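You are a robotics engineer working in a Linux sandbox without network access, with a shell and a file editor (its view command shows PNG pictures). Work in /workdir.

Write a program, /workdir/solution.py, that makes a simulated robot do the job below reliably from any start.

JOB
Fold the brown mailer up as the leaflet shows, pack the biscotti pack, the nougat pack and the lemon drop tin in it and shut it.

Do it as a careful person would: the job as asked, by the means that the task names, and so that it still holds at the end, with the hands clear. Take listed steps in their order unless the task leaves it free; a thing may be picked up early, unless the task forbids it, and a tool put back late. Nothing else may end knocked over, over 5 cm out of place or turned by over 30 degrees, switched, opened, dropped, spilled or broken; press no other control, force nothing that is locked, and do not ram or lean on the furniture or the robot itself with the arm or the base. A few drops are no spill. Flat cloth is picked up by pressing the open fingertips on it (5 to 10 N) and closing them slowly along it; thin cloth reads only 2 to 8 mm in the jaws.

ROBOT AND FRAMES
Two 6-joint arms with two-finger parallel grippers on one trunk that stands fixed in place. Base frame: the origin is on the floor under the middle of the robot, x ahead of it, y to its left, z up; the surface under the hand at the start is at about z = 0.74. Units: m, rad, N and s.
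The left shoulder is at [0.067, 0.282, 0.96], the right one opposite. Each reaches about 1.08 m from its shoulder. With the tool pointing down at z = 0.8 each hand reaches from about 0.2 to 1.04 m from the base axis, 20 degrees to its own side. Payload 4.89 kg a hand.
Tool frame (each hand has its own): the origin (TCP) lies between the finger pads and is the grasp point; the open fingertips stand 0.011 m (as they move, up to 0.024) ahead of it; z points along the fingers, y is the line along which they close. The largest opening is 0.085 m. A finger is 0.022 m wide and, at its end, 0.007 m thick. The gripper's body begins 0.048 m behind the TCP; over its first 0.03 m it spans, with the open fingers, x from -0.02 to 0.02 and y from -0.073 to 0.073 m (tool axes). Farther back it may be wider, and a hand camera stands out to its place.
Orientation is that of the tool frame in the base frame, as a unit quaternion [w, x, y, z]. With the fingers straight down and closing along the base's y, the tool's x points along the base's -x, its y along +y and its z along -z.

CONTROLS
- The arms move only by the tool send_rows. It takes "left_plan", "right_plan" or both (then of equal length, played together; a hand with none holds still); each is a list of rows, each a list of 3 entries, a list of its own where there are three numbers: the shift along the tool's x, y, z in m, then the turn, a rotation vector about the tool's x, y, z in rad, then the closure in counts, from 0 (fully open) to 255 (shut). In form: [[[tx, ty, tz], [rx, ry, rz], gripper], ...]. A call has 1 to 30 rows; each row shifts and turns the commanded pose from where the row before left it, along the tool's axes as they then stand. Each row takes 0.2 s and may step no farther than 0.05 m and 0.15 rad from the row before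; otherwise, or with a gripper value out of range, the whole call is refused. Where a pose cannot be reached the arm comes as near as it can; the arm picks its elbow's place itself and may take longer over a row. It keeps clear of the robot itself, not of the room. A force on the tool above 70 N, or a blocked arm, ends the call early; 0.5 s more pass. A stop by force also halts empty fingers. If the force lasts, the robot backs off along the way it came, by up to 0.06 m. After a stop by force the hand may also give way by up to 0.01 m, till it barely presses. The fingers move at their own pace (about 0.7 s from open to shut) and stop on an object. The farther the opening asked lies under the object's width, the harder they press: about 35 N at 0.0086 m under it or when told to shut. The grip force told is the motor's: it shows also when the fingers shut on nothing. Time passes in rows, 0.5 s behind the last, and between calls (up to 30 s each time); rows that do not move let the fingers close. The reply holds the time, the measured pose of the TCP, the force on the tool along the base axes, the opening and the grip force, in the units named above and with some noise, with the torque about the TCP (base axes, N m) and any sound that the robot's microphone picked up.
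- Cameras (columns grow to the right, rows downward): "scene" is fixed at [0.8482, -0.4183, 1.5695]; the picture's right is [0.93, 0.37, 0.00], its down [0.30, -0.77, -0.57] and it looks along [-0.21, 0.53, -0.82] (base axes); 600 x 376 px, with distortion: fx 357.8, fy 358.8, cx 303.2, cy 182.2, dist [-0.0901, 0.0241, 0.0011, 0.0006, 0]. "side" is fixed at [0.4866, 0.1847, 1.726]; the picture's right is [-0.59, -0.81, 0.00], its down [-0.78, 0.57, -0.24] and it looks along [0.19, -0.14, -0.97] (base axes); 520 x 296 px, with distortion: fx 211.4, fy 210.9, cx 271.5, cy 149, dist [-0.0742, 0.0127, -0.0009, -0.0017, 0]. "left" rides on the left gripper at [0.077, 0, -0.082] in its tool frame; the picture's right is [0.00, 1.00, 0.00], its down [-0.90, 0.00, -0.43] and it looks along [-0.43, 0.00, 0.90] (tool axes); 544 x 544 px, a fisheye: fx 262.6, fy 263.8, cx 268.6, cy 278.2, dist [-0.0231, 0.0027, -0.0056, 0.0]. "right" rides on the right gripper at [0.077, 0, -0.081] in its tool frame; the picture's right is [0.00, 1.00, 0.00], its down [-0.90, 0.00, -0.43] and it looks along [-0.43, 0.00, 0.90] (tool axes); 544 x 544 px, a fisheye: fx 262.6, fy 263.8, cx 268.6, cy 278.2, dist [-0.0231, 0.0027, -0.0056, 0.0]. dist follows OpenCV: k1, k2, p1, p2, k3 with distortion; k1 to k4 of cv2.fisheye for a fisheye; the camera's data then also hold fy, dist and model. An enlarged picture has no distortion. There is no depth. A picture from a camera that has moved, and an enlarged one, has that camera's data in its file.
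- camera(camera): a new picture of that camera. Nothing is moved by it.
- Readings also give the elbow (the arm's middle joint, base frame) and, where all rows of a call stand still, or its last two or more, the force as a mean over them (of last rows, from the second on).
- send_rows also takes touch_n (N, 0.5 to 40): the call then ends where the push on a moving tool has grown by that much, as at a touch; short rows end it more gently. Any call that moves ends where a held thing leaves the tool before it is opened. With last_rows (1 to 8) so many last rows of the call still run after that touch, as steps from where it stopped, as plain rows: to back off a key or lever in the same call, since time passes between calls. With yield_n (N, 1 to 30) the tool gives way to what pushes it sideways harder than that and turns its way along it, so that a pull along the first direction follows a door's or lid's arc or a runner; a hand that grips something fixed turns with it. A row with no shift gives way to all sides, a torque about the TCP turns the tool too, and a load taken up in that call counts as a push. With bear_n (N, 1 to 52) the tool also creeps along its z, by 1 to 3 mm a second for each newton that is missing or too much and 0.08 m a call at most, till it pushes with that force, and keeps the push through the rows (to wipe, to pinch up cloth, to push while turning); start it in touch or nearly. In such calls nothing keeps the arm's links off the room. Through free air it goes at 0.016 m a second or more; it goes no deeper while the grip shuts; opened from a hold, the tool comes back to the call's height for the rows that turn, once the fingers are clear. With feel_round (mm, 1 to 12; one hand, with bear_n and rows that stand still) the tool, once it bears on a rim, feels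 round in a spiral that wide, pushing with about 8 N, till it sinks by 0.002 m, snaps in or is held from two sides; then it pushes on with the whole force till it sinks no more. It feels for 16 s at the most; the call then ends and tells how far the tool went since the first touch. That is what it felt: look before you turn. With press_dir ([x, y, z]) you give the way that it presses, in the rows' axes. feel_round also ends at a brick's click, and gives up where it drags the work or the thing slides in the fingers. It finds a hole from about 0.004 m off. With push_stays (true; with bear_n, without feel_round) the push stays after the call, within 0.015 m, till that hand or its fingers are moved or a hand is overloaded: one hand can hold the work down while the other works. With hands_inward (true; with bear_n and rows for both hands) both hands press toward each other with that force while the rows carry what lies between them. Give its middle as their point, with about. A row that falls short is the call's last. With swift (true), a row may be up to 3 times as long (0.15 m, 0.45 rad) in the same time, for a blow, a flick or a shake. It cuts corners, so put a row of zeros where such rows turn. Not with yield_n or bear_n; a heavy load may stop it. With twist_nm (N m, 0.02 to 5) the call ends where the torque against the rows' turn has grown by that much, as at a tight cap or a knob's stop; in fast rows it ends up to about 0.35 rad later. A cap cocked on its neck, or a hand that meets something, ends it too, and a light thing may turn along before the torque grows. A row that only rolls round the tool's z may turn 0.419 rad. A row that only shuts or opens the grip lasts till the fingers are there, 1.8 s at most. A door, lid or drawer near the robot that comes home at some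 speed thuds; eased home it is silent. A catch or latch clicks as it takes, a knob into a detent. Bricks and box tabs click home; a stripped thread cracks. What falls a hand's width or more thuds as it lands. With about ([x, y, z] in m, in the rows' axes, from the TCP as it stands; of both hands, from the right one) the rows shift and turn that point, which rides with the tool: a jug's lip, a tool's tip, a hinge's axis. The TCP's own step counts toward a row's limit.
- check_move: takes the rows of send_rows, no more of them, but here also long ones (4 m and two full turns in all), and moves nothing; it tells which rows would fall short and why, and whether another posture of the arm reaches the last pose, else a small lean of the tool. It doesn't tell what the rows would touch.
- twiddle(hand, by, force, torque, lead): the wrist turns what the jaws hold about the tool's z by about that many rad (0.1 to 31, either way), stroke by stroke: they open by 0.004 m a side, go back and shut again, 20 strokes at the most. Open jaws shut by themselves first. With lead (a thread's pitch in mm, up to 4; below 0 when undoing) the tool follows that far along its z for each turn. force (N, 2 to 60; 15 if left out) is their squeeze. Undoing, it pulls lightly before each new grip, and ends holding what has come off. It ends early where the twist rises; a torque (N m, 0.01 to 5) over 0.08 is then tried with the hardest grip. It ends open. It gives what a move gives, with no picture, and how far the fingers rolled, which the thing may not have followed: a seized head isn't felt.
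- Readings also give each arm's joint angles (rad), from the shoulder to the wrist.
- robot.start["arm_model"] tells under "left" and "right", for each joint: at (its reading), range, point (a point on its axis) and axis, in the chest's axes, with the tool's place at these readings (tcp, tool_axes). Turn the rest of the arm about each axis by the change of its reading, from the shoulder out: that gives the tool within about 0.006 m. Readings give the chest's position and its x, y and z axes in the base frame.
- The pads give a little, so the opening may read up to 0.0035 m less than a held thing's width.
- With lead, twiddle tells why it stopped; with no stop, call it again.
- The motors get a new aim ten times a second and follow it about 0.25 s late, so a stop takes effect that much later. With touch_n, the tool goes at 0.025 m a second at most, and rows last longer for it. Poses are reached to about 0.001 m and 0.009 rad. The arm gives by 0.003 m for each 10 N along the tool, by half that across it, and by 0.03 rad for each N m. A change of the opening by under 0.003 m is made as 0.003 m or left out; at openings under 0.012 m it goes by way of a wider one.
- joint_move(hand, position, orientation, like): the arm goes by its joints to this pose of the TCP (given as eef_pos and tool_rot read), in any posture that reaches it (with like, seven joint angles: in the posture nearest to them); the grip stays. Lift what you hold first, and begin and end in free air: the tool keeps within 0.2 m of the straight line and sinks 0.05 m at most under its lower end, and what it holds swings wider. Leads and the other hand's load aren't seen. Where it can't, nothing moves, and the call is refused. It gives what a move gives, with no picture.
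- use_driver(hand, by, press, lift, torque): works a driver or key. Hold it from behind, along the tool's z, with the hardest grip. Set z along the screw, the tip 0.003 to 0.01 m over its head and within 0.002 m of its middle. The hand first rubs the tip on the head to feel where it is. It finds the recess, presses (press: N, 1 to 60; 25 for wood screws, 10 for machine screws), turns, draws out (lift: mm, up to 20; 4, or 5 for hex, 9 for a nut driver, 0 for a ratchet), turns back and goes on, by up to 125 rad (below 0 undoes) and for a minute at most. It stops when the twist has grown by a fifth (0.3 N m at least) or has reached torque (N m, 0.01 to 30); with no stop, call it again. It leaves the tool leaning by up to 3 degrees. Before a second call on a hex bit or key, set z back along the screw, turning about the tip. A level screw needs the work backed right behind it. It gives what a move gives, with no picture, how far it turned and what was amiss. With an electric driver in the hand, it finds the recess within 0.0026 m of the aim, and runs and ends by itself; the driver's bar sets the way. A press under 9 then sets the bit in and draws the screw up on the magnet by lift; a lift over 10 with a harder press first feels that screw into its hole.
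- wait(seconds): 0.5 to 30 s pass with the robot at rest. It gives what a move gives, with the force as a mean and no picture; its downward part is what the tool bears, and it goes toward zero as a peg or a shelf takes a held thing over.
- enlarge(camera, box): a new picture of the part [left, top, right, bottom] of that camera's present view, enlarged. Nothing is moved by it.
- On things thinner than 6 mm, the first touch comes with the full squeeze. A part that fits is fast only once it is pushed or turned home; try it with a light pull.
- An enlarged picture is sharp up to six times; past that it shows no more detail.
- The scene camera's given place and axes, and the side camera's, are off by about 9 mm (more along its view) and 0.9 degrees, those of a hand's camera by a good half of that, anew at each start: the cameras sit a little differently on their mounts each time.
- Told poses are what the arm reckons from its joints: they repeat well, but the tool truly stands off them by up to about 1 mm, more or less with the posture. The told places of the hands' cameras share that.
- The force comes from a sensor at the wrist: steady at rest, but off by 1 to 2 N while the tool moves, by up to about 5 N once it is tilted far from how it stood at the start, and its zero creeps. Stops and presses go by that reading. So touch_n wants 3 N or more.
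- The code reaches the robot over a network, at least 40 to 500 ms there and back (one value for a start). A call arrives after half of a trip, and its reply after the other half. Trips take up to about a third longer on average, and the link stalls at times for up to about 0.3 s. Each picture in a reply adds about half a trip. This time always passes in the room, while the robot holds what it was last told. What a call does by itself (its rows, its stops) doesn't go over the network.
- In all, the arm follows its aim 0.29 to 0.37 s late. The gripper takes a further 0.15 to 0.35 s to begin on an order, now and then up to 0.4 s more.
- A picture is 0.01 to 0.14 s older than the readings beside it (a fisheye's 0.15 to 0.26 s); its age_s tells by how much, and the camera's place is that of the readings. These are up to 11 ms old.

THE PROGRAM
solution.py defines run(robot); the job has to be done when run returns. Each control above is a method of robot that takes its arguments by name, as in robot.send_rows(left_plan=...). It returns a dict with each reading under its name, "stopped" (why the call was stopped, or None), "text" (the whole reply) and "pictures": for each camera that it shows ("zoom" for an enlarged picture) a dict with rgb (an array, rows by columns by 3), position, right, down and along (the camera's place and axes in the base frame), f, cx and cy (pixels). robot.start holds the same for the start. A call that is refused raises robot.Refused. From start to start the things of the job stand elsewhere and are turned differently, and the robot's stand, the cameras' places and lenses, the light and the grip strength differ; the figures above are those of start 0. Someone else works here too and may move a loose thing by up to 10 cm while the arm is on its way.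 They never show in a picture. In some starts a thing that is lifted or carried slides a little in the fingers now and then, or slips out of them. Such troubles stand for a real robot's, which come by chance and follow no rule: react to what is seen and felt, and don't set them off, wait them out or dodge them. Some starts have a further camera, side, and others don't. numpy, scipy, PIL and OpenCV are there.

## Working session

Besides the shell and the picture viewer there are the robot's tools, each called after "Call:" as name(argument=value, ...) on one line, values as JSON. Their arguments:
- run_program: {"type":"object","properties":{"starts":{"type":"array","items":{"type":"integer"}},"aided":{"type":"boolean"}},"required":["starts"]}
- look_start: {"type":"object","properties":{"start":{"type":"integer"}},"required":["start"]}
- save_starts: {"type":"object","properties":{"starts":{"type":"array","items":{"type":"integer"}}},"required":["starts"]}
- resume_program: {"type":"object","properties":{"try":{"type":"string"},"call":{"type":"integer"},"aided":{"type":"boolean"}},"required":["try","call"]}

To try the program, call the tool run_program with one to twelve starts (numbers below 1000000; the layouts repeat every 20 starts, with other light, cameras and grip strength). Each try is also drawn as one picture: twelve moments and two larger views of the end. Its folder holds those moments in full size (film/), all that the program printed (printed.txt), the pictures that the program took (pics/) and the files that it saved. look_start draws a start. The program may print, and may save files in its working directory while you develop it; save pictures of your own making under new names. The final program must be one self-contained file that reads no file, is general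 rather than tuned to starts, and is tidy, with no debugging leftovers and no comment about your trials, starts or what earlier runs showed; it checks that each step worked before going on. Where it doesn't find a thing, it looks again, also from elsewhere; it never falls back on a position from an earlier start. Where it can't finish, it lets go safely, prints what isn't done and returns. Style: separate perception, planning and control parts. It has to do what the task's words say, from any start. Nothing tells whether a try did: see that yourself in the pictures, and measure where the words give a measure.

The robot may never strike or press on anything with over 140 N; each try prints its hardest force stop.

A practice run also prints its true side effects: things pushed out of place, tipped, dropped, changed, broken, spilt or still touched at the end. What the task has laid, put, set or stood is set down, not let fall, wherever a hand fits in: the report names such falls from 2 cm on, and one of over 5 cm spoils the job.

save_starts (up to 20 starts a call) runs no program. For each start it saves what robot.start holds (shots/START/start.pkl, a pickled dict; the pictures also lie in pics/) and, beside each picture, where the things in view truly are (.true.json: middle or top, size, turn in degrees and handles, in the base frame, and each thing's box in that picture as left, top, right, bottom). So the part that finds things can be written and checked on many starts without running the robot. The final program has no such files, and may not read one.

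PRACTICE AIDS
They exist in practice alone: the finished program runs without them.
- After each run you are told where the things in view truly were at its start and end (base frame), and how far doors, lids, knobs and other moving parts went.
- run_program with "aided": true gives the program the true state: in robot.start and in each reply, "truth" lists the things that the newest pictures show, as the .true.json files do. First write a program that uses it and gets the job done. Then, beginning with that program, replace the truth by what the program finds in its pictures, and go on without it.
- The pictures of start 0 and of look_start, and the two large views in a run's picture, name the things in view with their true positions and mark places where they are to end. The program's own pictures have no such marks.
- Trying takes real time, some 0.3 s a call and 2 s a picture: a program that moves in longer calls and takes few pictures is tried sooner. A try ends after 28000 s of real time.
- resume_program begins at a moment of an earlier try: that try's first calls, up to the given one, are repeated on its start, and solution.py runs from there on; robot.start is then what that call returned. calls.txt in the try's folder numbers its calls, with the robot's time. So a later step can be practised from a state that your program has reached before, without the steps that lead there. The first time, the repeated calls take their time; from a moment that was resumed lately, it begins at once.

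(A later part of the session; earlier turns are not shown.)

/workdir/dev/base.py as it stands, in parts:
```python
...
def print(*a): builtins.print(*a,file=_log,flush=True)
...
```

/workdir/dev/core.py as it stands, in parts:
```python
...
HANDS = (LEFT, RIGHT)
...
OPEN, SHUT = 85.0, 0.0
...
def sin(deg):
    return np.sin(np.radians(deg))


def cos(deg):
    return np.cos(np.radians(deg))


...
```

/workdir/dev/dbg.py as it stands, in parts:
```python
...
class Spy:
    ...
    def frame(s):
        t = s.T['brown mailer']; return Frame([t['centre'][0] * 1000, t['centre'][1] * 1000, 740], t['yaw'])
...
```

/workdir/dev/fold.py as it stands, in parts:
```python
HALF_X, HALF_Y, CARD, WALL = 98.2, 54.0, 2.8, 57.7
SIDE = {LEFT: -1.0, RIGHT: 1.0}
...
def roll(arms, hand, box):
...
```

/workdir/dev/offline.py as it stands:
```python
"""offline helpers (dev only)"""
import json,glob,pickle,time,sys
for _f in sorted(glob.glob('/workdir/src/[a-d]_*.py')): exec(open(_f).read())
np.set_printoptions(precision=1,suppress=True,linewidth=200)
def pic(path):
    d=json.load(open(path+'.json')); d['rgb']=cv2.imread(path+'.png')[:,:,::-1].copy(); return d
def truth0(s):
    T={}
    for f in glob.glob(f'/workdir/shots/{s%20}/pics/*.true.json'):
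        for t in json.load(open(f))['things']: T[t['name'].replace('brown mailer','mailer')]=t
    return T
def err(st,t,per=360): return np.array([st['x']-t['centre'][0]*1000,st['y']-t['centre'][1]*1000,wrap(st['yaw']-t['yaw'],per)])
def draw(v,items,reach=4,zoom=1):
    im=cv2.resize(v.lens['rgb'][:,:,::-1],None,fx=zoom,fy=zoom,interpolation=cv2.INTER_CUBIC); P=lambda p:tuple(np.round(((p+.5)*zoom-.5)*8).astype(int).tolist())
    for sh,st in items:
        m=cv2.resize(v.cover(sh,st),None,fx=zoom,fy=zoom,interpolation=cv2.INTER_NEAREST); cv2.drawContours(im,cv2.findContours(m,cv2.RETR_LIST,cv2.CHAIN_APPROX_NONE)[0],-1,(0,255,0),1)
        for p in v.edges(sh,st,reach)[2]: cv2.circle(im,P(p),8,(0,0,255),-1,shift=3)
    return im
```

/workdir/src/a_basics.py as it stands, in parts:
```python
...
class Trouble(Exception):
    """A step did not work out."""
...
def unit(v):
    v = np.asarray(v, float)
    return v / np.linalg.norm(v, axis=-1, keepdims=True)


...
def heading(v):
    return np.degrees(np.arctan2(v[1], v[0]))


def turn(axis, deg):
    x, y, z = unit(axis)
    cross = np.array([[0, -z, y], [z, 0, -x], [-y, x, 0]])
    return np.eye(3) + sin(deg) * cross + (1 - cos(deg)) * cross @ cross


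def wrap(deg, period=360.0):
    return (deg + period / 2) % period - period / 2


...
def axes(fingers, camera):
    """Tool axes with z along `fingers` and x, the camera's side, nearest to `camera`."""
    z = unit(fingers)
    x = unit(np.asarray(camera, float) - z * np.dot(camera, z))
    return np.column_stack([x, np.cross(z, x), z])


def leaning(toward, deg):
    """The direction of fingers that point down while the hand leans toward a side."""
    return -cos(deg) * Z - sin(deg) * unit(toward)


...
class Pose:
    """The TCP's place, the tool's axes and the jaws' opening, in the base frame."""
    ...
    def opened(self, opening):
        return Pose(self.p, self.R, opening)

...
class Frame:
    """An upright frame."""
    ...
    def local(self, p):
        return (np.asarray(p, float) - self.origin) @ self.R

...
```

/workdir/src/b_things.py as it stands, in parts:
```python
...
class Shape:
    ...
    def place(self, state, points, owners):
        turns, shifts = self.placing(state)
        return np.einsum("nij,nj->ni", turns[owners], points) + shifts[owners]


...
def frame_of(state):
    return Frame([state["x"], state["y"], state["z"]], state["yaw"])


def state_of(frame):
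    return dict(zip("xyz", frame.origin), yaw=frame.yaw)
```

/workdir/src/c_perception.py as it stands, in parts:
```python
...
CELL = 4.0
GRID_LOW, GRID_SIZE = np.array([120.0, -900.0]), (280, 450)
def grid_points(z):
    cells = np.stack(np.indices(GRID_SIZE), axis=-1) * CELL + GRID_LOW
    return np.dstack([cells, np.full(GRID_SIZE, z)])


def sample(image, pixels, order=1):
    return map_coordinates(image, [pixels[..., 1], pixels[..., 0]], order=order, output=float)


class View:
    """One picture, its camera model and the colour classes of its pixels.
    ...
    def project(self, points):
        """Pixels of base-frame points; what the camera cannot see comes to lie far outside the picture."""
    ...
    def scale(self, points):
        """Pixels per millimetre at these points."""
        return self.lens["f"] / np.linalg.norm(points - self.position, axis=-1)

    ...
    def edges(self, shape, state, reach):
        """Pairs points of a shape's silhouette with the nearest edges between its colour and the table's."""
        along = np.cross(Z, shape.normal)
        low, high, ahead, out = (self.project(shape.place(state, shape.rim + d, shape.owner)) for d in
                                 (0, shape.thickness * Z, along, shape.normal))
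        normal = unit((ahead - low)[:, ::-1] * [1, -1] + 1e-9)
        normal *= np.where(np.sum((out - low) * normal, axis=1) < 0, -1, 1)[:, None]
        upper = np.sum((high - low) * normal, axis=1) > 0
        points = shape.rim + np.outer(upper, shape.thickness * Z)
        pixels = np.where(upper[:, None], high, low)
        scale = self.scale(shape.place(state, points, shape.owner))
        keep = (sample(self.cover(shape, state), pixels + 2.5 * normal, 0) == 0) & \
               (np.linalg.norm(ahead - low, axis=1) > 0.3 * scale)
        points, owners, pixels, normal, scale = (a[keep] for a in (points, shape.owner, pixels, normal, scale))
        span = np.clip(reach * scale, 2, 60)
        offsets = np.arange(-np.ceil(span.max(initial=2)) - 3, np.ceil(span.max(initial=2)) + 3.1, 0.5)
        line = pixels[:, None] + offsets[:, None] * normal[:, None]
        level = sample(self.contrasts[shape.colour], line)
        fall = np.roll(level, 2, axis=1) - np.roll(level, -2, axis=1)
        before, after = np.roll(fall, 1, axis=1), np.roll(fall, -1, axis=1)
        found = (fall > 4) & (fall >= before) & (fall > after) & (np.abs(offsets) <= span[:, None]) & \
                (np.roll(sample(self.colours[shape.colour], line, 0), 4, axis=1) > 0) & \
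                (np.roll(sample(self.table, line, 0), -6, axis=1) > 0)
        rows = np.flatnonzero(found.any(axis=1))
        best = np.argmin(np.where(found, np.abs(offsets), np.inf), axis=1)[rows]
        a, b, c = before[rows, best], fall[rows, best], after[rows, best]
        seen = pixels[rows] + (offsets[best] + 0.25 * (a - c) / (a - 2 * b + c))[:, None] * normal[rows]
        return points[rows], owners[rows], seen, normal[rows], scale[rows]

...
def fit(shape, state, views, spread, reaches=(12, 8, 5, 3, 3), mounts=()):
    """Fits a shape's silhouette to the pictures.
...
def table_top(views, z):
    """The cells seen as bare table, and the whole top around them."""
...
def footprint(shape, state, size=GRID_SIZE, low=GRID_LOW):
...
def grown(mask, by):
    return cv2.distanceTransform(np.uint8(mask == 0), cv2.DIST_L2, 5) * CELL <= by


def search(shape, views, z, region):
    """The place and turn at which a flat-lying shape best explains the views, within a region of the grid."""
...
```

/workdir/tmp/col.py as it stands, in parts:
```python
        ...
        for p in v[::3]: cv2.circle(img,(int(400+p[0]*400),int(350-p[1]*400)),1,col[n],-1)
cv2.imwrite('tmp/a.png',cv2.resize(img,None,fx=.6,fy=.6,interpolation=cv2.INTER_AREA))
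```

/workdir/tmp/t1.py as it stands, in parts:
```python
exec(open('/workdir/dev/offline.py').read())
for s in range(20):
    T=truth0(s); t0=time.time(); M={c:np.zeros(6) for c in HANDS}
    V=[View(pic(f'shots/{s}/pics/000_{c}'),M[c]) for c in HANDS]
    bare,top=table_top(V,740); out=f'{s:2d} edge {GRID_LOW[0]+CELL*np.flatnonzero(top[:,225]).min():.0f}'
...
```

```bash
cd /workdir; f(){ sed 's/  */ /g; s/\[ /[/g; s/ \]/]/g; s/\. / /g; s/\.\]/]/g; s/[LR][fb]E=[0-9]* //g' $1 | cut -c1-170; }; f runs/040_start18/log.txt | head -24; echo; f runs/042_start18/log.txt
```

```text
 4 up R[149.5 2.4 96] w80 F[0.2 -1.7 -0.4] LF[-1.1 -1 1.6] box[-1 -2] 0 | b=86 lid=4 Rin=6 Rout=88 Rtop=5
 5 A R[112.4 3 70.3] w81 F[0.9 -2.1 2.5] LF[-1.2 -1.3 1.4] box[-1 -2] 0 | f=79 lid=4 Rin=42 Rout=90 Rtop=50
 6 C55 80 R[112.1 2.7 57.3] w82 F[0.1 -2.3 4] LF[-1.3 -1.1 1.3] box[-1 -2] 0 | b=86 f=80 lid=4 Rin=57 Rout=90 Rtop=69
 7 C50 38 R[87.9 2.9 50.9] w38 F[-0.7 -1.8 0] LF[-0 -0.6 1.5] box[0 0] 0 | b=87 f=80 lid=3 Rin=66 Rout=86 Rtop=64
 8 C41 30 R[85.8 2.6 42.4] w30 F[-0 -1.7 2.1] LF[0.5 -0.7 2.8] box[0 0] 0 | b=87 f=80 lid=3 Rin=73 Rout=89 Rtop=69
 9 C36 23 R[88.8 3 38.3] w21 F[0.4 -2 3.6] LF[-1.9 -0.6 1.8] box[0 0] 0 | b=87 f=80 lid=3 Rin=90 Rout=90 Rtop=68
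 10 C34 17 R[91.3 2.9 36] w17 F[-0.8 -2.4 3] LF[-1.9 -0.7 1.9] box[0 0] 0 | b=87 f=80 lid=3 Rin=98 Rout=90 Rtop=68
 11 C33 13 R[93.6 2.5 34.6] w14 F[0.2 -1.1 2.5] LF[-1.1 -0.5 1] box[0 0] 0 | b=87 f=81 lid=3 Rin=105 Rout=89 Rtop=68
 12 clamp R[94.6 2.8 34.5] w10 F[3.8 -2.4 1.9] LF[-2.7 -0.6 1.4] box[-1 0] 0 | b=87 f=81 lid=3 Rin=111 Rout=90 Rtop=69
 18 n15 L[94.8 22.9 67.8] w0 F[-2.6 -1.3 15.6] RF[0.2 -0.9 1.3] box[-2 0] 0 | b=82 f=82 Rin=112 Rout=90 Rtop=68
 19 n30 L[94.7 22.6 67.1] w0 F[-3.2 -2.3 31.1] RF[0.6 -0 0.6] box[-2 0] 0 | b=82 f=82 Rin=111 Rout=90 Rtop=69
 20 n42 L[94.5 22.6 66.5] w0 F[-3.5 -2.4 41.7] RF[1 0.6 -0.4] box[-2 0] 0 | b=82 f=82 Rin=107 Rout=90 Rtop=73
 NOTE 21 heard: click, click
 21 n52 L[94.3 22.6 65.5] w0 F[-3.4 -2.6 51.6] RF[1.2 0.9 -1.6] box[-2 0] 0 | b=83 f=87 Rin=97 Rout=90 Rtop=84
 23 off L[-53.5 1.7 155.8] w0 F[0.1 -1 0.1] RF[-0 -2.1 -1.5] box[-2 0] 0 | b=87 f=88 Rin=96 Rout=90 Rtop=85
 26 under L[-185.5 0.6 20.6] w40 F[-0.5 -0.6 0.3] RF[0.4 -2.1 -2] box[1 -0] 0 tilt1 | f=88 Lout=-7 Rin=96 Rout=90 Rtop=85
 27 down L[-185.6 0.6 20.4] w40 F[-0.1 -0.7 -0.4] RF[0.5 -2.4 -1.4] box[0 0] 0 | f=88 Lin=3 Lout=7 Ltop=3 Rin=96 Rout=90 Rtop=85
 30 side50 L[-149.2 0.7 76.8] w3 F[-1.3 0.2 -0.5] RF[1.5 -2.7 -1.9] box[1 -0] 0 tilt1 | Lin=12 Lout=48 Ltop=9 Rin=96 Rout=90 Rtop=84
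 31 side92 L[-93.7 0.6 93.8] w3 F[-1.8 0.8 0.3] RF[2 -3.5 -1.9] box[1 -1] 1 | Lin=4 Lout=90 Rin=96 Rout=90 Rtop=84
 34 sidefree L[-166.5 -8.4 140.6] w50 F[0.1 -0.5 -0.4] RF[0.7 -2.4 -0.4] box[0 0] 0 | b=88 f=88 Lin=4 Rin=96 Rout=90 Rtop=84
 37 up L[-150.2 2.8 97.5] w81 F[-0.8 1.1 2.4] RF[0.5 -2.9 -0.3] box[-0 -2] 1 | Lin=8 Lout=85 Ltop=5 Rin=96 Rout=90 Rtop=84
 38 A L[-112.7 2.5 69.4] w81 F[-1.2 -0.9 3.2] RF[0.6 -3.3 -0.3] box[1 -2] 1 | Lin=15 Lout=90 Ltop=74 Rin=96 Rout=90 Rtop=84
 39 C55 80 L[-112.3 2.6 58] w82 F[0.1 -0 5.1] RF[1.3 -2.8 -1.1] box[1 -2] 1 | Lin=16 Lout=90 Ltop=99 Rin=96 Rout=90 Rtop=84
 40 C50 38 L[-89 2.8 51.1] w38 F[0.1 -0.2 1.2] RF[-0.4 -2.2 -1.2] box[0 1] 0 | Lin=38 Lout=87 Ltop=90 Rin=96 Rout=90 Rtop=84

 6 A R[109.3 1.1 54.6] w82 F[-0.6 -0.3 3.5] LF[-0.9 -0.6 3.7] box[-0 -3] 0 | b=89 f=79 lid=3 Rin=54 Rout=90 Rtop=58
 7 C46 40 R[85.6 0.6 47] w41 F[0.2 -1.3 0.7] LF[0.7 -0.2 3.8] box[1 -2] 0 | b=89 f=79 lid=3 Rin=68 Rout=85 Rtop=56
 8 C28 37 R[83.2 1.2 29.8] w36 F[0.2 -0.1 2.2] LF[0.3 -0.6 4] box[1 -2] 0 | b=89 f=79 lid=3 Rin=78 Rout=90 Rtop=63
 9 C13 37 R[83.2 1.2 14.3] w36 F[1.2 0.2 2.6] LF[-0 -0.2 3.2] box[1 -2] 0 | b=89 f=79 lid=3 Rin=86 Rout=89 Rtop=65
 10 C13 30 R[86 1.5 13.9] w31 F[-1.3 0.2 0.7] LF[-1 -0.2 3.8] box[1 -2] 0 | b=89 f=79 lid=3 Rin=94 Rout=89 Rtop=63
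 11 C13 23 R[89.3 1.1 13.3] w24 F[0.7 -1.9 0] LF[-0.7 -0.2 3.9] box[1 -2] 0 | b=89 f=80 lid=3 Rin=101 Rout=89 Rtop=62
 12 C13 17 R[92.3 1 13.3] w16 F[1.6 -0.6 -0.8] LF[-2.5 -0.1 4] box[-0 -2] 0 | b=89 f=80 lid=3 Rin=110 Rout=90 Rtop=62
 13 C13 13 R[94.2 1.5 12.9] w14 F[0.5 -0.7 -0.4] LF[-1.7 -0.3 3.5] box[1 -2] 0 | b=89 f=80 lid=3 Rin=113 Rout=90 Rtop=61
 STOP 14 stopped in row 5 (right hand): the held thing left the tool; the commanded pose is now the measured one
 14 leant R[94.4 3.8 33.3] w14 F[0.8 -3.1 -2.7] LF[-0.5 -0.3 1.5] box[1 -3] 1 tilt4 | b=92 f=81 lid=5 Rin=116 Rout=90 Rtop=58
 15 clamp R[95.3 3.4 32.2] w9 F[1.4 -2.9 -1.3] LF[-1.5 0.1 1.2] box[-0 -2] 0 tilt4 | b=92 f=81 lid=5 Rin=120 Rout=90 Rtop=59
 20 square L[-21.3 -60.5 47.5] w0 F[-3.2 -8.9 0.1] RF[3.1 5.5 -1] box[1 6] -3 tilt4 | b=91 f=81 Rin=120 Rout=90 Rtop=60
 26 n15 L[96 22.1 71.3] w0 F[-0.3 -1.9 14.8] RF[-0.2 -3.3 -1] box[-0 -1] 0 tilt4 | b=91 f=81 Rin=120 Rout=90 Rtop=60
 27 n25 L[95.8 21.9 70.4] w0 F[-2.2 -4.7 26.6] RF[0.9 -3.1 -1.9] box[-0 -1] 0 tilt3 | b=91 f=81 Rin=119 Rout=90 Rtop=60
 28 n35 L[95.7 21.4 69.5] w0 F[-1.5 -7 35.1] RF[0.5 -4.2 -5.5] box[-0 -1] 0 tilt2 | b=91 f=81 Rin=118 Rout=90 Rtop=62
 29 n45 L[95.6 20.2 68.3] w0 F[-2.4 -9.3 43.1] RF[1 -4.9 -9.4] box[0 0] 0 tilt1 | b=91 f=82 Rin=116 Rout=90 Rtop=64
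 30 n52 L[95.7 19.9 67.1] w0 F[-3.5 -11.3 51.6] RF[1.4 -4.3 -12] box[0 0] 0 | b=91 f=82 Rin=113 Rout=90 Rtop=67
 NOTE 31 heard: click, click
 31 eased L[95.3 19.8 65.6] w0 F[-3.6 -10.7 49.6] RF[0.1 -2.1 -0.9] box[0 0] 0 | b=83 f=83 Rin=99 Rout=90 Rtop=81
 34 off L[-52.4 2.8 156.6] w0 F[0.1 -0.7 0] RF[0.2 -2.1 -1] box[0 0] 0 | b=87 f=87 Rin=92 Rout=90 Rtop=89
 37 under L[-186.9 0.5 20.9] w40 F[-1.9 -0.5 0.9] RF[1.3 -2.1 -2.3] box[-0 -1] 0 tilt1 | f=87 Lin=-2 Lout=-10 Ltop=-3 Rin=92 Rout=90 Rtop=88
 38 down L[-186.8 0.5 20.5] w40 F[-0.5 -0.5 -0.1] RF[-0.4 -2.1 -2] box[-1 -1] 0 | f=88 Lin=2 Lout=6 Ltop=3 Rin=92 Rout=90 Rtop=88
 41 side50 L[-150 0.3 78.2] w3 F[-1.6 -0.5 -0.3] RF[1.3 -2.5 -2.1] box[-0 -1] 0 | Lin=12 Lout=48 Ltop=9 Rin=92 Rout=90 Rtop=88
 42 side92 L[-94.9 0.4 94.6] w3 F[-3.4 0.2 0.6] RF[3.1 -2.3 -2.4] box[1 -1] 0 | Lin=3 Lout=90 Ltop=2 Rin=92 Rout=90 Rtop=88
 45 sidefree L[-167.7 -8.6 140.8] w50 F[0.4 -0.5 -0.3] RF[-0.1 -2 -2] box[-1 -1] 0 | b=87 f=88 Lin=5 Ltop=2 Rin=92 Rout=90 Rtop=88
 48 A L[-109.7 0.3 54] w82 F[-0.1 0.4 3.2] RF[0.5 -2.9 -3.9] box[1 -0] 0 tilt1 | Lin=15 Lout=90 Ltop=94 Rin=93 Rout=90 Rtop=88
 49 C46 40 L[-85.4 0.9 46.6] w40 F[-0.2 0.1 1.2] RF[0.1 -2.5 -2.9] box[1 -0] 0 tilt1 | Lin=36 Lout=86 Ltop=88 Rin=93 Rout=90 Rtop=87
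 50 C28 37 L[-83.1 1.1 29.1] w38 F[0.3 -0.1 1.6] RF[-0.2 -1.9 -3.6] box[1 -0] 0 tilt1 | Lin=44 Lout=88 Ltop=98 Rin=93 Rout=90 Rtop=87
 51 C13 37 L[-82.9 0.9 13.5] w38 F[0.6 -0 2] RF[-0.4 -2.5 -3.8] box[1 -0] 0 tilt1 | f=88 Lin=54 Lout=89 Ltop=98 Rin=93 Rout=90 Rtop=87
 52 C13 30 L[-86.2 1.3 13] w30 F[1.8 -0.2 -0.4] RF[-1.4 -1.6 -1.8] box[0 0] 0 | Lin=62 Lout=89 Ltop=98 Rin=93 Rout=90 Rtop=87
 53 C13 23 L[-88.1 1.3 13.6] w25 F[4.4 -0.8 0.2] RF[-4.6 -1.9 -2.6] box[-1 0] 0 | Lin=73 Lout=89 Ltop=90 Rin=93 Rout=90 Rtop=88
 STOP 54 stopped in row 2 (left hand): the held thing left the tool; the commanded pose is now the measured one
 54 C13 17 L[-92.1 1.7 13.4] w17 F[0.1 -0.1 -0.3] RF[-0.2 -2.9 -1.9] box[1 -0] 0 | Lin=109 Lout=90 Ltop=70 Rin=93 Rout=90 Rtop=87
 55 C13 13 L[-94.6 0 13.4] w13 F[0.1 -0 0] RF[-0 -2.8 -1.6] box[1 -0] 0 | Lin=109 Lout=90 Ltop=70 Rin=93 Rout=90 Rtop=87
 56 leant L[-94.4 2.6 33.5] w13 F[0.2 -1.1 -0.1] RF[-0 -2.7 -1.9] box[1 -0] 0 | Lin=109 Lout=90 Ltop=70 Rin=93 Rout=90 Rtop=87
 57 clamp L[-94.5 3.4 32.6] w9 F[0.7 -0.7 0.9] RF[-0.4 -2.8 -2.6] box[1 -0] 0 | Lin=108 Lout=90 Ltop=72 Rin=93 Rout=90 Rtop=87
 64 n15 R[-95.6 22.9 67.2] w0 F[-0.4 -0.5 14] LF[0.5 -1.9 -6.1] box[0 0] 0 | b=87 f=88 Lin=109 Lout=90 Ltop=72 Rtop=86
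 65 n25 R[-95.2 22.8 66.3] w0 F[-0.3 -2.2 25.2] LF[0.7 -2.3 -8.7] box[0 0] 0 | b=87 f=88 Lin=108 Lout=90 Ltop=72 Rtop=86
 66 n35 R[-94.9 22.5 66.1] w0 F[-0.4 -2.6 33.6] LF[0.6 -3 -9.7] box[0 0] 0 | b=87 f=88 Lin=105 Lout=90 Ltop=75 Rtop=86
 NOTE 67 heard: click, click
 67 n45 R[-94.6 22.7 65.2] w0 F[0.8 -2.4 43.6] LF[1.1 -0.8 -9.8] box[0 0] 0 | b=89 f=89 Lin=98 Lout=90 Ltop=83 Rtop=86
 68 eased R[-93.9 22.7 64] w0 F[2.4 -2.1 43] LF[0.1 -0.8 0] box[0 0] 0 | b=89 f=89 Lin=86 Lout=90 Ltop=95 Rtop=86
 71 off R[53.8 2.3 158.3] w0 F[0.8 1 -2.6] LF[-0.6 -1.9 3.9] box[1 2] 0 | f=89 Lin=86 Lout=90 Ltop=95 Rtop=86
 75 top R[30.3 55.7 151.3] w3 F[-0.5 0.2 -0.9] LF[0.3 -1.3 3.3] box[0 0] 0 | b=89 f=89 Lin=86 Lout=90 Ltop=95
 77 back R[30.7 118.1 128.8] w3 F[1.1 3.1 1.3] LF[1.2 -0.9 3.6] box[-0 -1] 0 | b=86 f=89 Lin=86 Lout=90 Ltop=95 lid=-38
 80 lidfree R[64.6 120.2 235.2] w40 F[-0.2 2.2 -1.4] LF[-0.4 -1.3 2.7] box[-1 0] 0 | b=89 f=89 Lin=86 Lout=90 Ltop=95 lid=-19
 84 free L[-196.3 -63 216.7] w30 F[0.2 -0.8 -0.3] RF[0.7 1.8 -1] box[-1 0] 0 | b=89 Lin=86 Lout=90 Ltop=94 lid=-19 Rtop=86
```

```bash
cd /workdir/src; python3 - <<'E'
s=open('c_perception.py').read()
s=s.replace('''        level = sample(self.contrasts[shape.colour], line)
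''','''        level = sample(self.contrasts[shape.colour], line)
        ground = np.any([self.table] + [m for c, m in self.colours.items() if c not in (shape.colour, "yellow")], axis=0)
''').replace("(np.roll(sample(self.table, line, 0), -6, axis=1) > 0)","(np.roll(sample(ground, line, 0), -6, axis=1) > 0)")
s=s.replace("the nearest edges between its colour and the table's.","the nearest edges between its colour and the ground's.")
s+='''

def distance_to(mask):
    """A function that tells how far base-frame points are from a mask's cells."""
    field = cv2.distanceTransform(np.uint8(mask == 0), cv2.DIST_L2, 5) * CELL
    return lambda points: sample(field, (np.atleast_2d(points)[:, 1::-1] - GRID_LOW[::-1]) / CELL)


class Table:
    """The top's extent, its bare parts and the furniture that stands on it."""

    def __init__(self, views, z, mailer):
        self.bare, self.top = table_top(views, z)
        other_things = np.uint8(self.top & ~self.bare & ~grown(footprint(MAILER, mailer), 8))
        core = cv2.morphologyEx(other_things, cv2.MORPH_OPEN, np.ones((20, 20)))
        self.fixed = grown(core, 30) & (cv2.morphologyEx(other_things, cv2.MORPH_OPEN, np.ones((4, 4))) > 0)
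        self.to_fixed, self.to_edge = distance_to(self.fixed), distance_to(~self.top)


class Eyes:
    """Takes pictures and keeps the cameras' corrections."""

    def __init__(self, robot):
        self.robot = robot
        pictures = robot.start["pictures"]
        self.mounts = {camera: np.zeros(6) for camera in pictures}
        self.first = {camera: View(picture, self.mounts[camera]) for camera, picture in pictures.items()}
        self.fixed = [camera for camera in pictures if camera not in HANDS]

    def plain(self, cameras=HANDS):
        return [View(self.robot.camera(camera=c)["pictures"][c], self.mounts[c]) for c in cameras]

    def enlarged(self, point, radius):
        """Views of the fixed cameras around a point."""
        views = []
        for camera in self.fixed:
            whole = self.first[camera]
            size = np.array(whole.table.shape[::-1])
            half = np.minimum(radius * whole.scale(point) * size / size[1], size / 2)
            middle = np.clip(whole.project(point), half, size - half)
            box = [int(v) for v in (*(middle - half), *(middle + half))]
            views.append(View(self.robot.enlarge(camera=camera, box=box)["pictures"]["zoom"], self.mounts[camera]))
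        return views
'''
open('c_perception.py','w').write(s)
E
cat > d_planning.py <<'E'


# ======================================================================================================
# Planning: where things go
# ======================================================================================================

CORNER = np.array([144.8, 51.5, 0.0])
GRIP_DEPTH = 12.0
SPOTS = {BISCOTTI: (-24.0, -1.0, CARD), NOUGAT: (-24.0, -1.0, CARD + BISCOTTI.thickness), TIN: (59.0, -1.0, CARD)}


def choose_workplace(table, z):
    """Where to fold: lid away from the robot, clear of the furniture, the front wall well on the top."""
    def cost(frame):
        room, rest = table.to_fixed(frame.point(MAILER.rim)).min(), table.to_edge(frame.point([25, -125, 0]))[0]
        x, y, _ = frame.origin
        return 0.2 * abs(x - 575) + 0.5 * abs(y) + 3 * max(0, 35 - room) + 3 * max(0, 30 - rest)

    return min((Frame([x, y, z], -90) for x in range(420, 700, 5) for y in range(-120, 121, 20)), key=cost)


def blank_path(table, start, goal):
    """Close-set frames that lead the flat blank to the goal while it keeps off the furniture."""
    def room(frame):
        return table.to_fixed(frame.point(MAILER.rim)).min()

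    middle, swing = 45 * Y, wrap(goal.yaw - start.yaw)
    a, b = start.point(middle), goal.point(middle)
    count = int(max(np.linalg.norm(b - a) / 8, abs(swing) / 2.5)) + 2
    path = []
    for k, share in enumerate(np.linspace(0, 1, count + 1)):
        yaw = start.yaw + share * swing
        wanted = min(20, room(start) + 4 * k, room(goal) + 4 * (count - k))
        options = [Frame(a + share * (b - a) - turn(Z, yaw) @ middle - back * X, yaw) for back in range(0, 120, 3)]
        path.append(next((frame for frame in options if room(frame) >= wanted), options[-1]))
    return path


def cage(frame, corner, height, play):
    """Poses that put the shut fingertips into two opposite corners between an ear and a side flap."""
    R = axes(-Z, -X)
    half = np.abs(frame.R.T @ R[:, :2]) @ [11, 7]
    spot = np.multiply([*corner, 0], CORNER + half + play)
    return {hand: Frame(frame.point(-s * spot), 0).pose(height * Z, R) for hand, s in SIDE.items()}


def first_stroke(table, path):
    """The left hand's corner with which the hands can follow the path farthest, and that part of the path."""
    def fits(frame, corner):
        left, right = (pose.p for pose in cage(frame, corner, 0, 8).values())
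        return (abs(wrap(heading(left - right) - 90)) < 77 and table.to_edge([left, right]).min() > 15
                and table.to_fixed([left, right]).min() > 45)

    strokes = [(corner, list(itertools.takewhile(lambda frame: fits(frame, corner), path)))
               for corner in itertools.product((-1, 1), repeat=2)]
    return max(strokes, key=lambda s: (len(s[1]), -abs(wrap(heading(path[0].R[:2, :2] @ (s[0] * CORNER[:2])) - 90))))


def zone_of_work(path):
    """The cells that the blank sweeps or that the hands need around its final place."""
    swept = np.any([footprint(MAILER, state_of(frame)) for frame in path], axis=0)
    return grown(swept, 25) | grown(footprint(MAILER, state_of(path[-1])), 70)


def parking_place(table, zone, shape, goods):
    """The nearest free place outside the zone of work."""
    state = goods[shape]
    others = np.any([footprint(s, goods[s]) for s in goods if s is not shape], axis=0)
    points = grid_points(state["z"])
    far = np.linalg.norm(points - frame_of(state).origin, axis=-1)
    in_reach = (points[..., 0] > 340) & (np.hypot(points[..., 0], np.abs(points[..., 1]) - 282) < 800)
    for margin in (1.0, 0.5):
        blocked = grown(zone, 15) | grown(~table.top, 50 * margin) | grown(table.fixed, 70 * margin) | grown(others, 60 * margin)
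        options = []
        for yaw in (0, 90):
            outline = footprint(shape, dict(x=0, y=0, z=0, yaw=yaw), (41, 41), -20 * CELL)
            cost = np.where((cv2.dilate(np.uint8(blocked), outline) == 0) & in_reach, far, np.inf)
            cell = np.unravel_index(np.argmin(cost), GRID_SIZE)
            options.append((cost[cell], yaw, points[cell]))
        cost, yaw, point = min(options, key=lambda option: option[0])
        if np.isfinite(cost):
            return Frame(point, yaw)
    raise Trouble(f"there is no free place for the {shape.name}")


def grasp(hand, shape, frame, extra=0.0):
    """The grip from above across a good's width, the camera toward the robot and the hand's own side."""
    own_side = np.array([-1, -SIDE[hand], 0])
    camera = frame.R[:, 0] * np.sign(frame.R[:, 0] @ own_side + 1e-9)
    pose = Frame(frame.origin, 0).pose((shape.thickness - GRIP_DEPTH) * Z, axes(-Z, camera), shape.width)
    return pose.opened(min(OPEN, shape.width + extra))


def free_grasp(hand, shape, state, to_obstacle):
    """The grip whose open fingers have the most room."""
    def merit(pose):
        fingers = [pose.p + pose.R @ [x, s * (pose.opening / 2 + 7), 0] for x in (-11, 0, 11) for s in (-1, 1)]
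        return min(to_obstacle(fingers).min(), 10) + 0.2 * pose.opening

    yaws = (45 * SIDE[hand], 0, 90, -45 * SIDE[hand]) if shape is TIN else (state["yaw"],)
    return max((grasp(hand, shape, frame_of({**state, "yaw": yaw}), extra) for yaw in yaws for extra in (32, 22, 12)),
               key=merit)


def lookout(hand, point, outward=0.0, ahead=0.0):
    """A pose high beside a point; the camera is on the robot's side or turned outward from there."""
    s = SIDE[hand]
    return Frame(point, 0).pose([ahead, -s * 210, 300], axes(-Z, [-cos(outward), -s * sin(outward), 0]), OPEN)


# ======================================================================================================
# Planning: hand poses on the mailer
# ======================================================================================================

class Crease:
    """A fold line, the direction in which its panel lies when flat and the one to which it rises."""

    def __init__(self, origin, out, up=Z):
        self.origin, self.out, self.up = np.array(origin, float), unit(out), unit(up)

    def along(self, deg):
        return cos(deg) * self.out + sin(deg) * self.up

    def behind(self, deg):
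        return sin(deg) * self.out - cos(deg) * self.up

    def at(self, deg, radius, off=0.0):
        return self.origin + radius * self.along(deg) + off * self.behind(deg)


FRONT = Crease([0, -HALF_Y, CARD / 2], -Y)
PRISED = Crease([25, -HALF_Y, CARD / 2], -Y)
BACK = Crease([0, HALF_Y, CARD / 2], Y)
LID = Crease([0, 55.5, WALL + CARD / 2], Z, -Y)


def side_crease(hand):
    return Crease([SIDE[hand] * HALF_X, 0, CARD / 2], SIDE[hand] * X)


def tuck_crease(lid):
    return Crease(LID.at(lid, LID_LENGTH), LID.along(lid), -LID.behind(lid))


def pad(R, opening, toward):
    """The middle of the tip of that finger's pad which stands on the given side."""
    return np.array([0, np.sign(R[:, 1] @ toward) * opening / 2, 0])


def knuckle(R, toward):
    """The spot of the shut fingertips that stands out most toward a direction."""
    d = np.clip(6 * R.T @ unit(toward), -1, 1)
    return np.array([11 * d[0], 5 * d[1], 0])


def swung(box, crease, pose, deg):
    """A pose turned about a fold line."""
    Q, centre = turn(box.R @ np.cross(crease.out, crease.up), deg), box.point(crease.origin)
    return Pose(centre + Q @ (pose.p - centre), Q @ pose.R, pose.opening)


def carried(pose, old, new):
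    """The pose that keeps its place on a thing which moves from one frame to another."""
    return Pose(new.point(old.local(pose.p)), new.R @ old.R.T @ pose.R, pose.opening)


def cradle(box, crease, length, deg, slope, camera, opening, overlap):
    """The outer finger, rising at `slope`, carries a panel's end."""
    R = axes(-crease.along(slope), camera)
    tip = crease.at(deg, length, CARD / 2) - overlap * crease.along(max(deg, slope))
    return box.pose(tip, R, opening, pad(R, opening, crease.behind(slope)))


def front_grip(box, hand, deg, x=25, lean=0, radius=36):
    s = SIDE[hand]
    return box.pose(FRONT.at(deg, radius) + s * x * X, axes(-cos(lean) * FRONT.along(deg) - sin(lean) * s * X, s * X))


def under_lid(box, deg):
    """The left hand's lower finger lies under the lid's far corner, at the root of the wing."""
    x, radius = np.interp(deg, [7.5, 90], [72, 62]), np.interp(deg, [7.5, 90], [169, 148])
    fingers, behind = leaning(-X, 45), BACK.behind(deg)
    jaws = unit(behind - fingers * (behind @ fingers))
    tip = BACK.at(deg, radius, CARD / 2) - x * X + (87 - x) * behind * (fingers @ behind) / fingers[0]
    return box.pose(tip, np.column_stack([np.cross(jaws, fingers), jaws, fingers]), OPEN, [0, OPEN / 2, 0])


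def lid_grip(box, hand, back):
    """The pinch on the lid across its wing, while the lid is in line with the back wall."""
    s = SIDE[hand]
    return swung(box, BACK, box.pose(BACK.at(90, 142) + s * 56 * X, axes(leaning(s * X, 45), s * X)), back - 90)


def behind_ear(box, hand, wall, wall_deg, deg, off=CARD / 2):
    s, stages = SIDE[hand], [0, 60, 90, 115, 140, 160]
    columns = {FRONT: ([35, 35, 35, 30, 22, 15], [12, 3, 0, -3, -8, -14], [0, 0, 0, 0, 0, 0]),
               BACK: ([40, 40, 35, 25, 15, 10], [15, -5, -25, -30, -35, -35], [0, 8, 12, 8, -1, -7])}[wall]
    outward, backward, give = (np.interp(deg, stages, column) for column in columns)
    tilt = wall_deg + give
    ear = Crease(wall.at(tilt, 28) + s * 94.8 * X, s * X, -wall.behind(tilt))
    R = axes(-wall.along(tilt) - tan(outward) * s * X - tan(backward) * wall.behind(tilt), s * X)
    return box.pose(ear.at(deg, 37, off), R, SHUT, knuckle(R, -ear.behind(deg)))


def side_grip(box, hand, deg, slope):
    """The pinch on the inner wall, just beyond the outer wall's end."""
    side = side_crease(hand)
    tip = side.at(deg, 58) + 7 * side.along((deg + slope) / 2) + 28 * side.along(slope)
    return box.pose(tip, axes(-side.along(slope) + 0.14 * Y, -Y))


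def straddle(box, hand, x, z, opening, lean):
    """The fingers stand on both sides of a side wall, the inner pad at x."""
    y = np.interp(lean, [10, 45], [0, 3])
    return box.pose([SIDE[hand] * (x + opening / 2), y, z], axes(leaning(-Y, lean), -Y), opening)


def on_wall_top(box, side, x, z):
    """The other hand reaches across the tray and bears on a side wall's top."""
    s = SIDE[side]
    R = axes([1.43 * s, 0.42, -1], [-0.3 * s, -1, 0])
    return box.pose([s * x, 13, z], R, SHUT, knuckle(R, -Z))


def top_grip(box, hand, lid, tuck=None):
    """The pinch from above on the lid's far end or, with its angle given, on the tuck flap."""
    s = SIDE[hand]
    pose = box.pose(LID.at(0, 92 if tuck is None else LID_LENGTH + 17) + s * 30 * X, axes(leaning(s * X, 20), s * X))
    return swung(box, LID, swung(box, tuck_crease(0), pose, tuck or 0), lid)


def behind_wing(box, hand, lid, deg, off=CARD / 2):
    s, stages = SIDE[hand], [0, 45, 90, 115, 140, 160]
    outward, forward = np.interp(deg, stages, [40, 40, 40, 35, 30, 24]), np.interp(deg, stages, [-12, -5, 10, 25, 35, 40])
    wing = Crease(LID.at(0, 66) + s * 86.9 * X, s * X, -Y)
    R = axes([-s * tan(outward), tan(forward), -1], s * X)
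    return swung(box, LID, box.pose(wing.at(deg, 37, off), R, SHUT, knuckle(R, -wing.behind(deg))), lid)


def on_lid(box, lid, lean, opening):
    """The left hand's far fingertip bears on the lid's outside."""
    R = axes(leaning(-Y, lean), -X)
    return box.pose(LID.at(lid, 80, -1), R, opening, pad(R, opening, Y))


def astride(box, lid, tuck, opening=None):
    """One fingertip bears on the lid and the other on the tuck flap."""
    span = LID.at(lid, 80, -1) - tuck_crease(lid).at(tuck, 32, -1)
    return on_lid(box, lid, heading(span[1:]), opening or np.linalg.norm(span))
E
cd ..; cat > tmp/t2.py <<'E'
exec(open('/workdir/dev/offline.py').read())
ims=[]
for s in range(20):
    T=truth0(s); t0=time.time(); M={c:np.zeros(6) for c in HANDS}
    V=[View(pic(f'shots/{s}/pics/000_{c}'),M[c]) for c in HANDS]
    bare,top=table_top(V,740)
    sc,st=search(MAILER,V,740,grown(top,60)); st,d,q=fit(MAILER,st,V,dict(x=20,y=20,yaw=5),(20,14,9,6,4,3,3),list(M.values()))
    tb=Table(V,740,st); goods={}
    for g in GOODS: goods[g]=fit(g,search(g,V,740,top&~tb.fixed)[1],V,dict(x=10,y=10,yaw=10))[0]
    W=choose_workplace(tb,740); path=blank_path(tb,frame_of(st),W); zone=zone_of_work(path)
    im=np.zeros((*GRID_SIZE,3),np.uint8); im[tb.top]=(90,60,40); im[zone]+=np.uint8((0,50,0)); im[tb.fixed]=(200,200,200); im[footprint(MAILER,st)>0]=(40,90,140)
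    cv2.drawContours(im,cv2.findContours(footprint(MAILER,state_of(W)),cv2.RETR_EXTERNAL,1)[0],-1,(0,255,255),1)
    out=f'{s} W{W.origin[:2]} room {tb.to_fixed(W.point(MAILER.rim)).min():.0f} n{len(path)} '
    for g,c in zip(GOODS,((0,0,255),(255,100,0),(0,255,255))):
        im[footprint(g,goods[g])>0]=np.array(c)//2; assert abs(err(goods[g],T[g.name])[:2]).max()<10,(s,g.name)
        if (zone&(footprint(g,goods[g])>0)).any():
            goods[g]=state_of(parking_place(tb,zone,g,goods)); im[footprint(g,goods[g])>0]=c
    p=path
    for _ in range(4):
        c,k=first_stroke(tb,p); out+=f'{c}x{len(k)} '
        if len(k)==len(p) or not k: break
        p=blank_path(tb,k[-1],W)
    print(out); im=im[::-1,::-1][40:245,55:385].copy(); cv2.putText(im,str(s),(2,14),0,.5,(0,255,255),1); ims.append(im)
cv2.imwrite('tmp/a.png',np.vstack([np.hstack(ims[i:i+5]) for i in range(0,20,5)]))
E
python3 tmp/t2.py
```

```text
0 W[575.   0.] room 46 n61 (1, 1)x27 (-1, 1)x36 
1 W[575.   0.] room 63 n11 (-1, 1)x11 
2 W[525. -60.] room 36 n13 (-1, -1)x13 
3 W[505.  80.] room 34 n14 (-1, 1)x14 
4 W[565.   0.] room 36 n17 (-1, -1)x17 
5 W[560.   0.] room 37 n62 (1, 1)x20 (1, 1)x1 (1, 1)x1 (1, 1)x1 
6 W[515.   0.] room 38 n43 (1, 1)x9 (-1, 1)x35 
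7 W[485.   0.] room 40 n67 (1, 1)x33 (-1, 1)x36 
8 W[615.   0.] room 34 n28 (-1, -1)x28 
9 W[505.   0.] room 35 n14 (-1, -1)x14 
10 W[485.   0.] room 36 n18 (-1, 1)x18 
11 W[655.   0.] room 96 n10 (-1, -1)x10 
12 W[650.   0.] room 35 n23 (-1, 1)x1 (-1, 1)x1 (-1, 1)x1 (-1, 1)x1 
13 W[615.   0.] room 59 n18 (-1, 1)x18 
14 W[575.   0.] room 66 n11 (-1, -1)x11 
15 W[515. -20.] room 25 n15 (-1, -1)x15 
16 W[660.   0.] room 101 n11 (-1, -1)x11 
17 W[570. -80.] room 35 n18 (-1, 1)x18 
18 W[575.   0.] room 76 n15 (-1, -1)x15 
19 W[615.   0.] room 42 n11 (-1, -1)x11 
```

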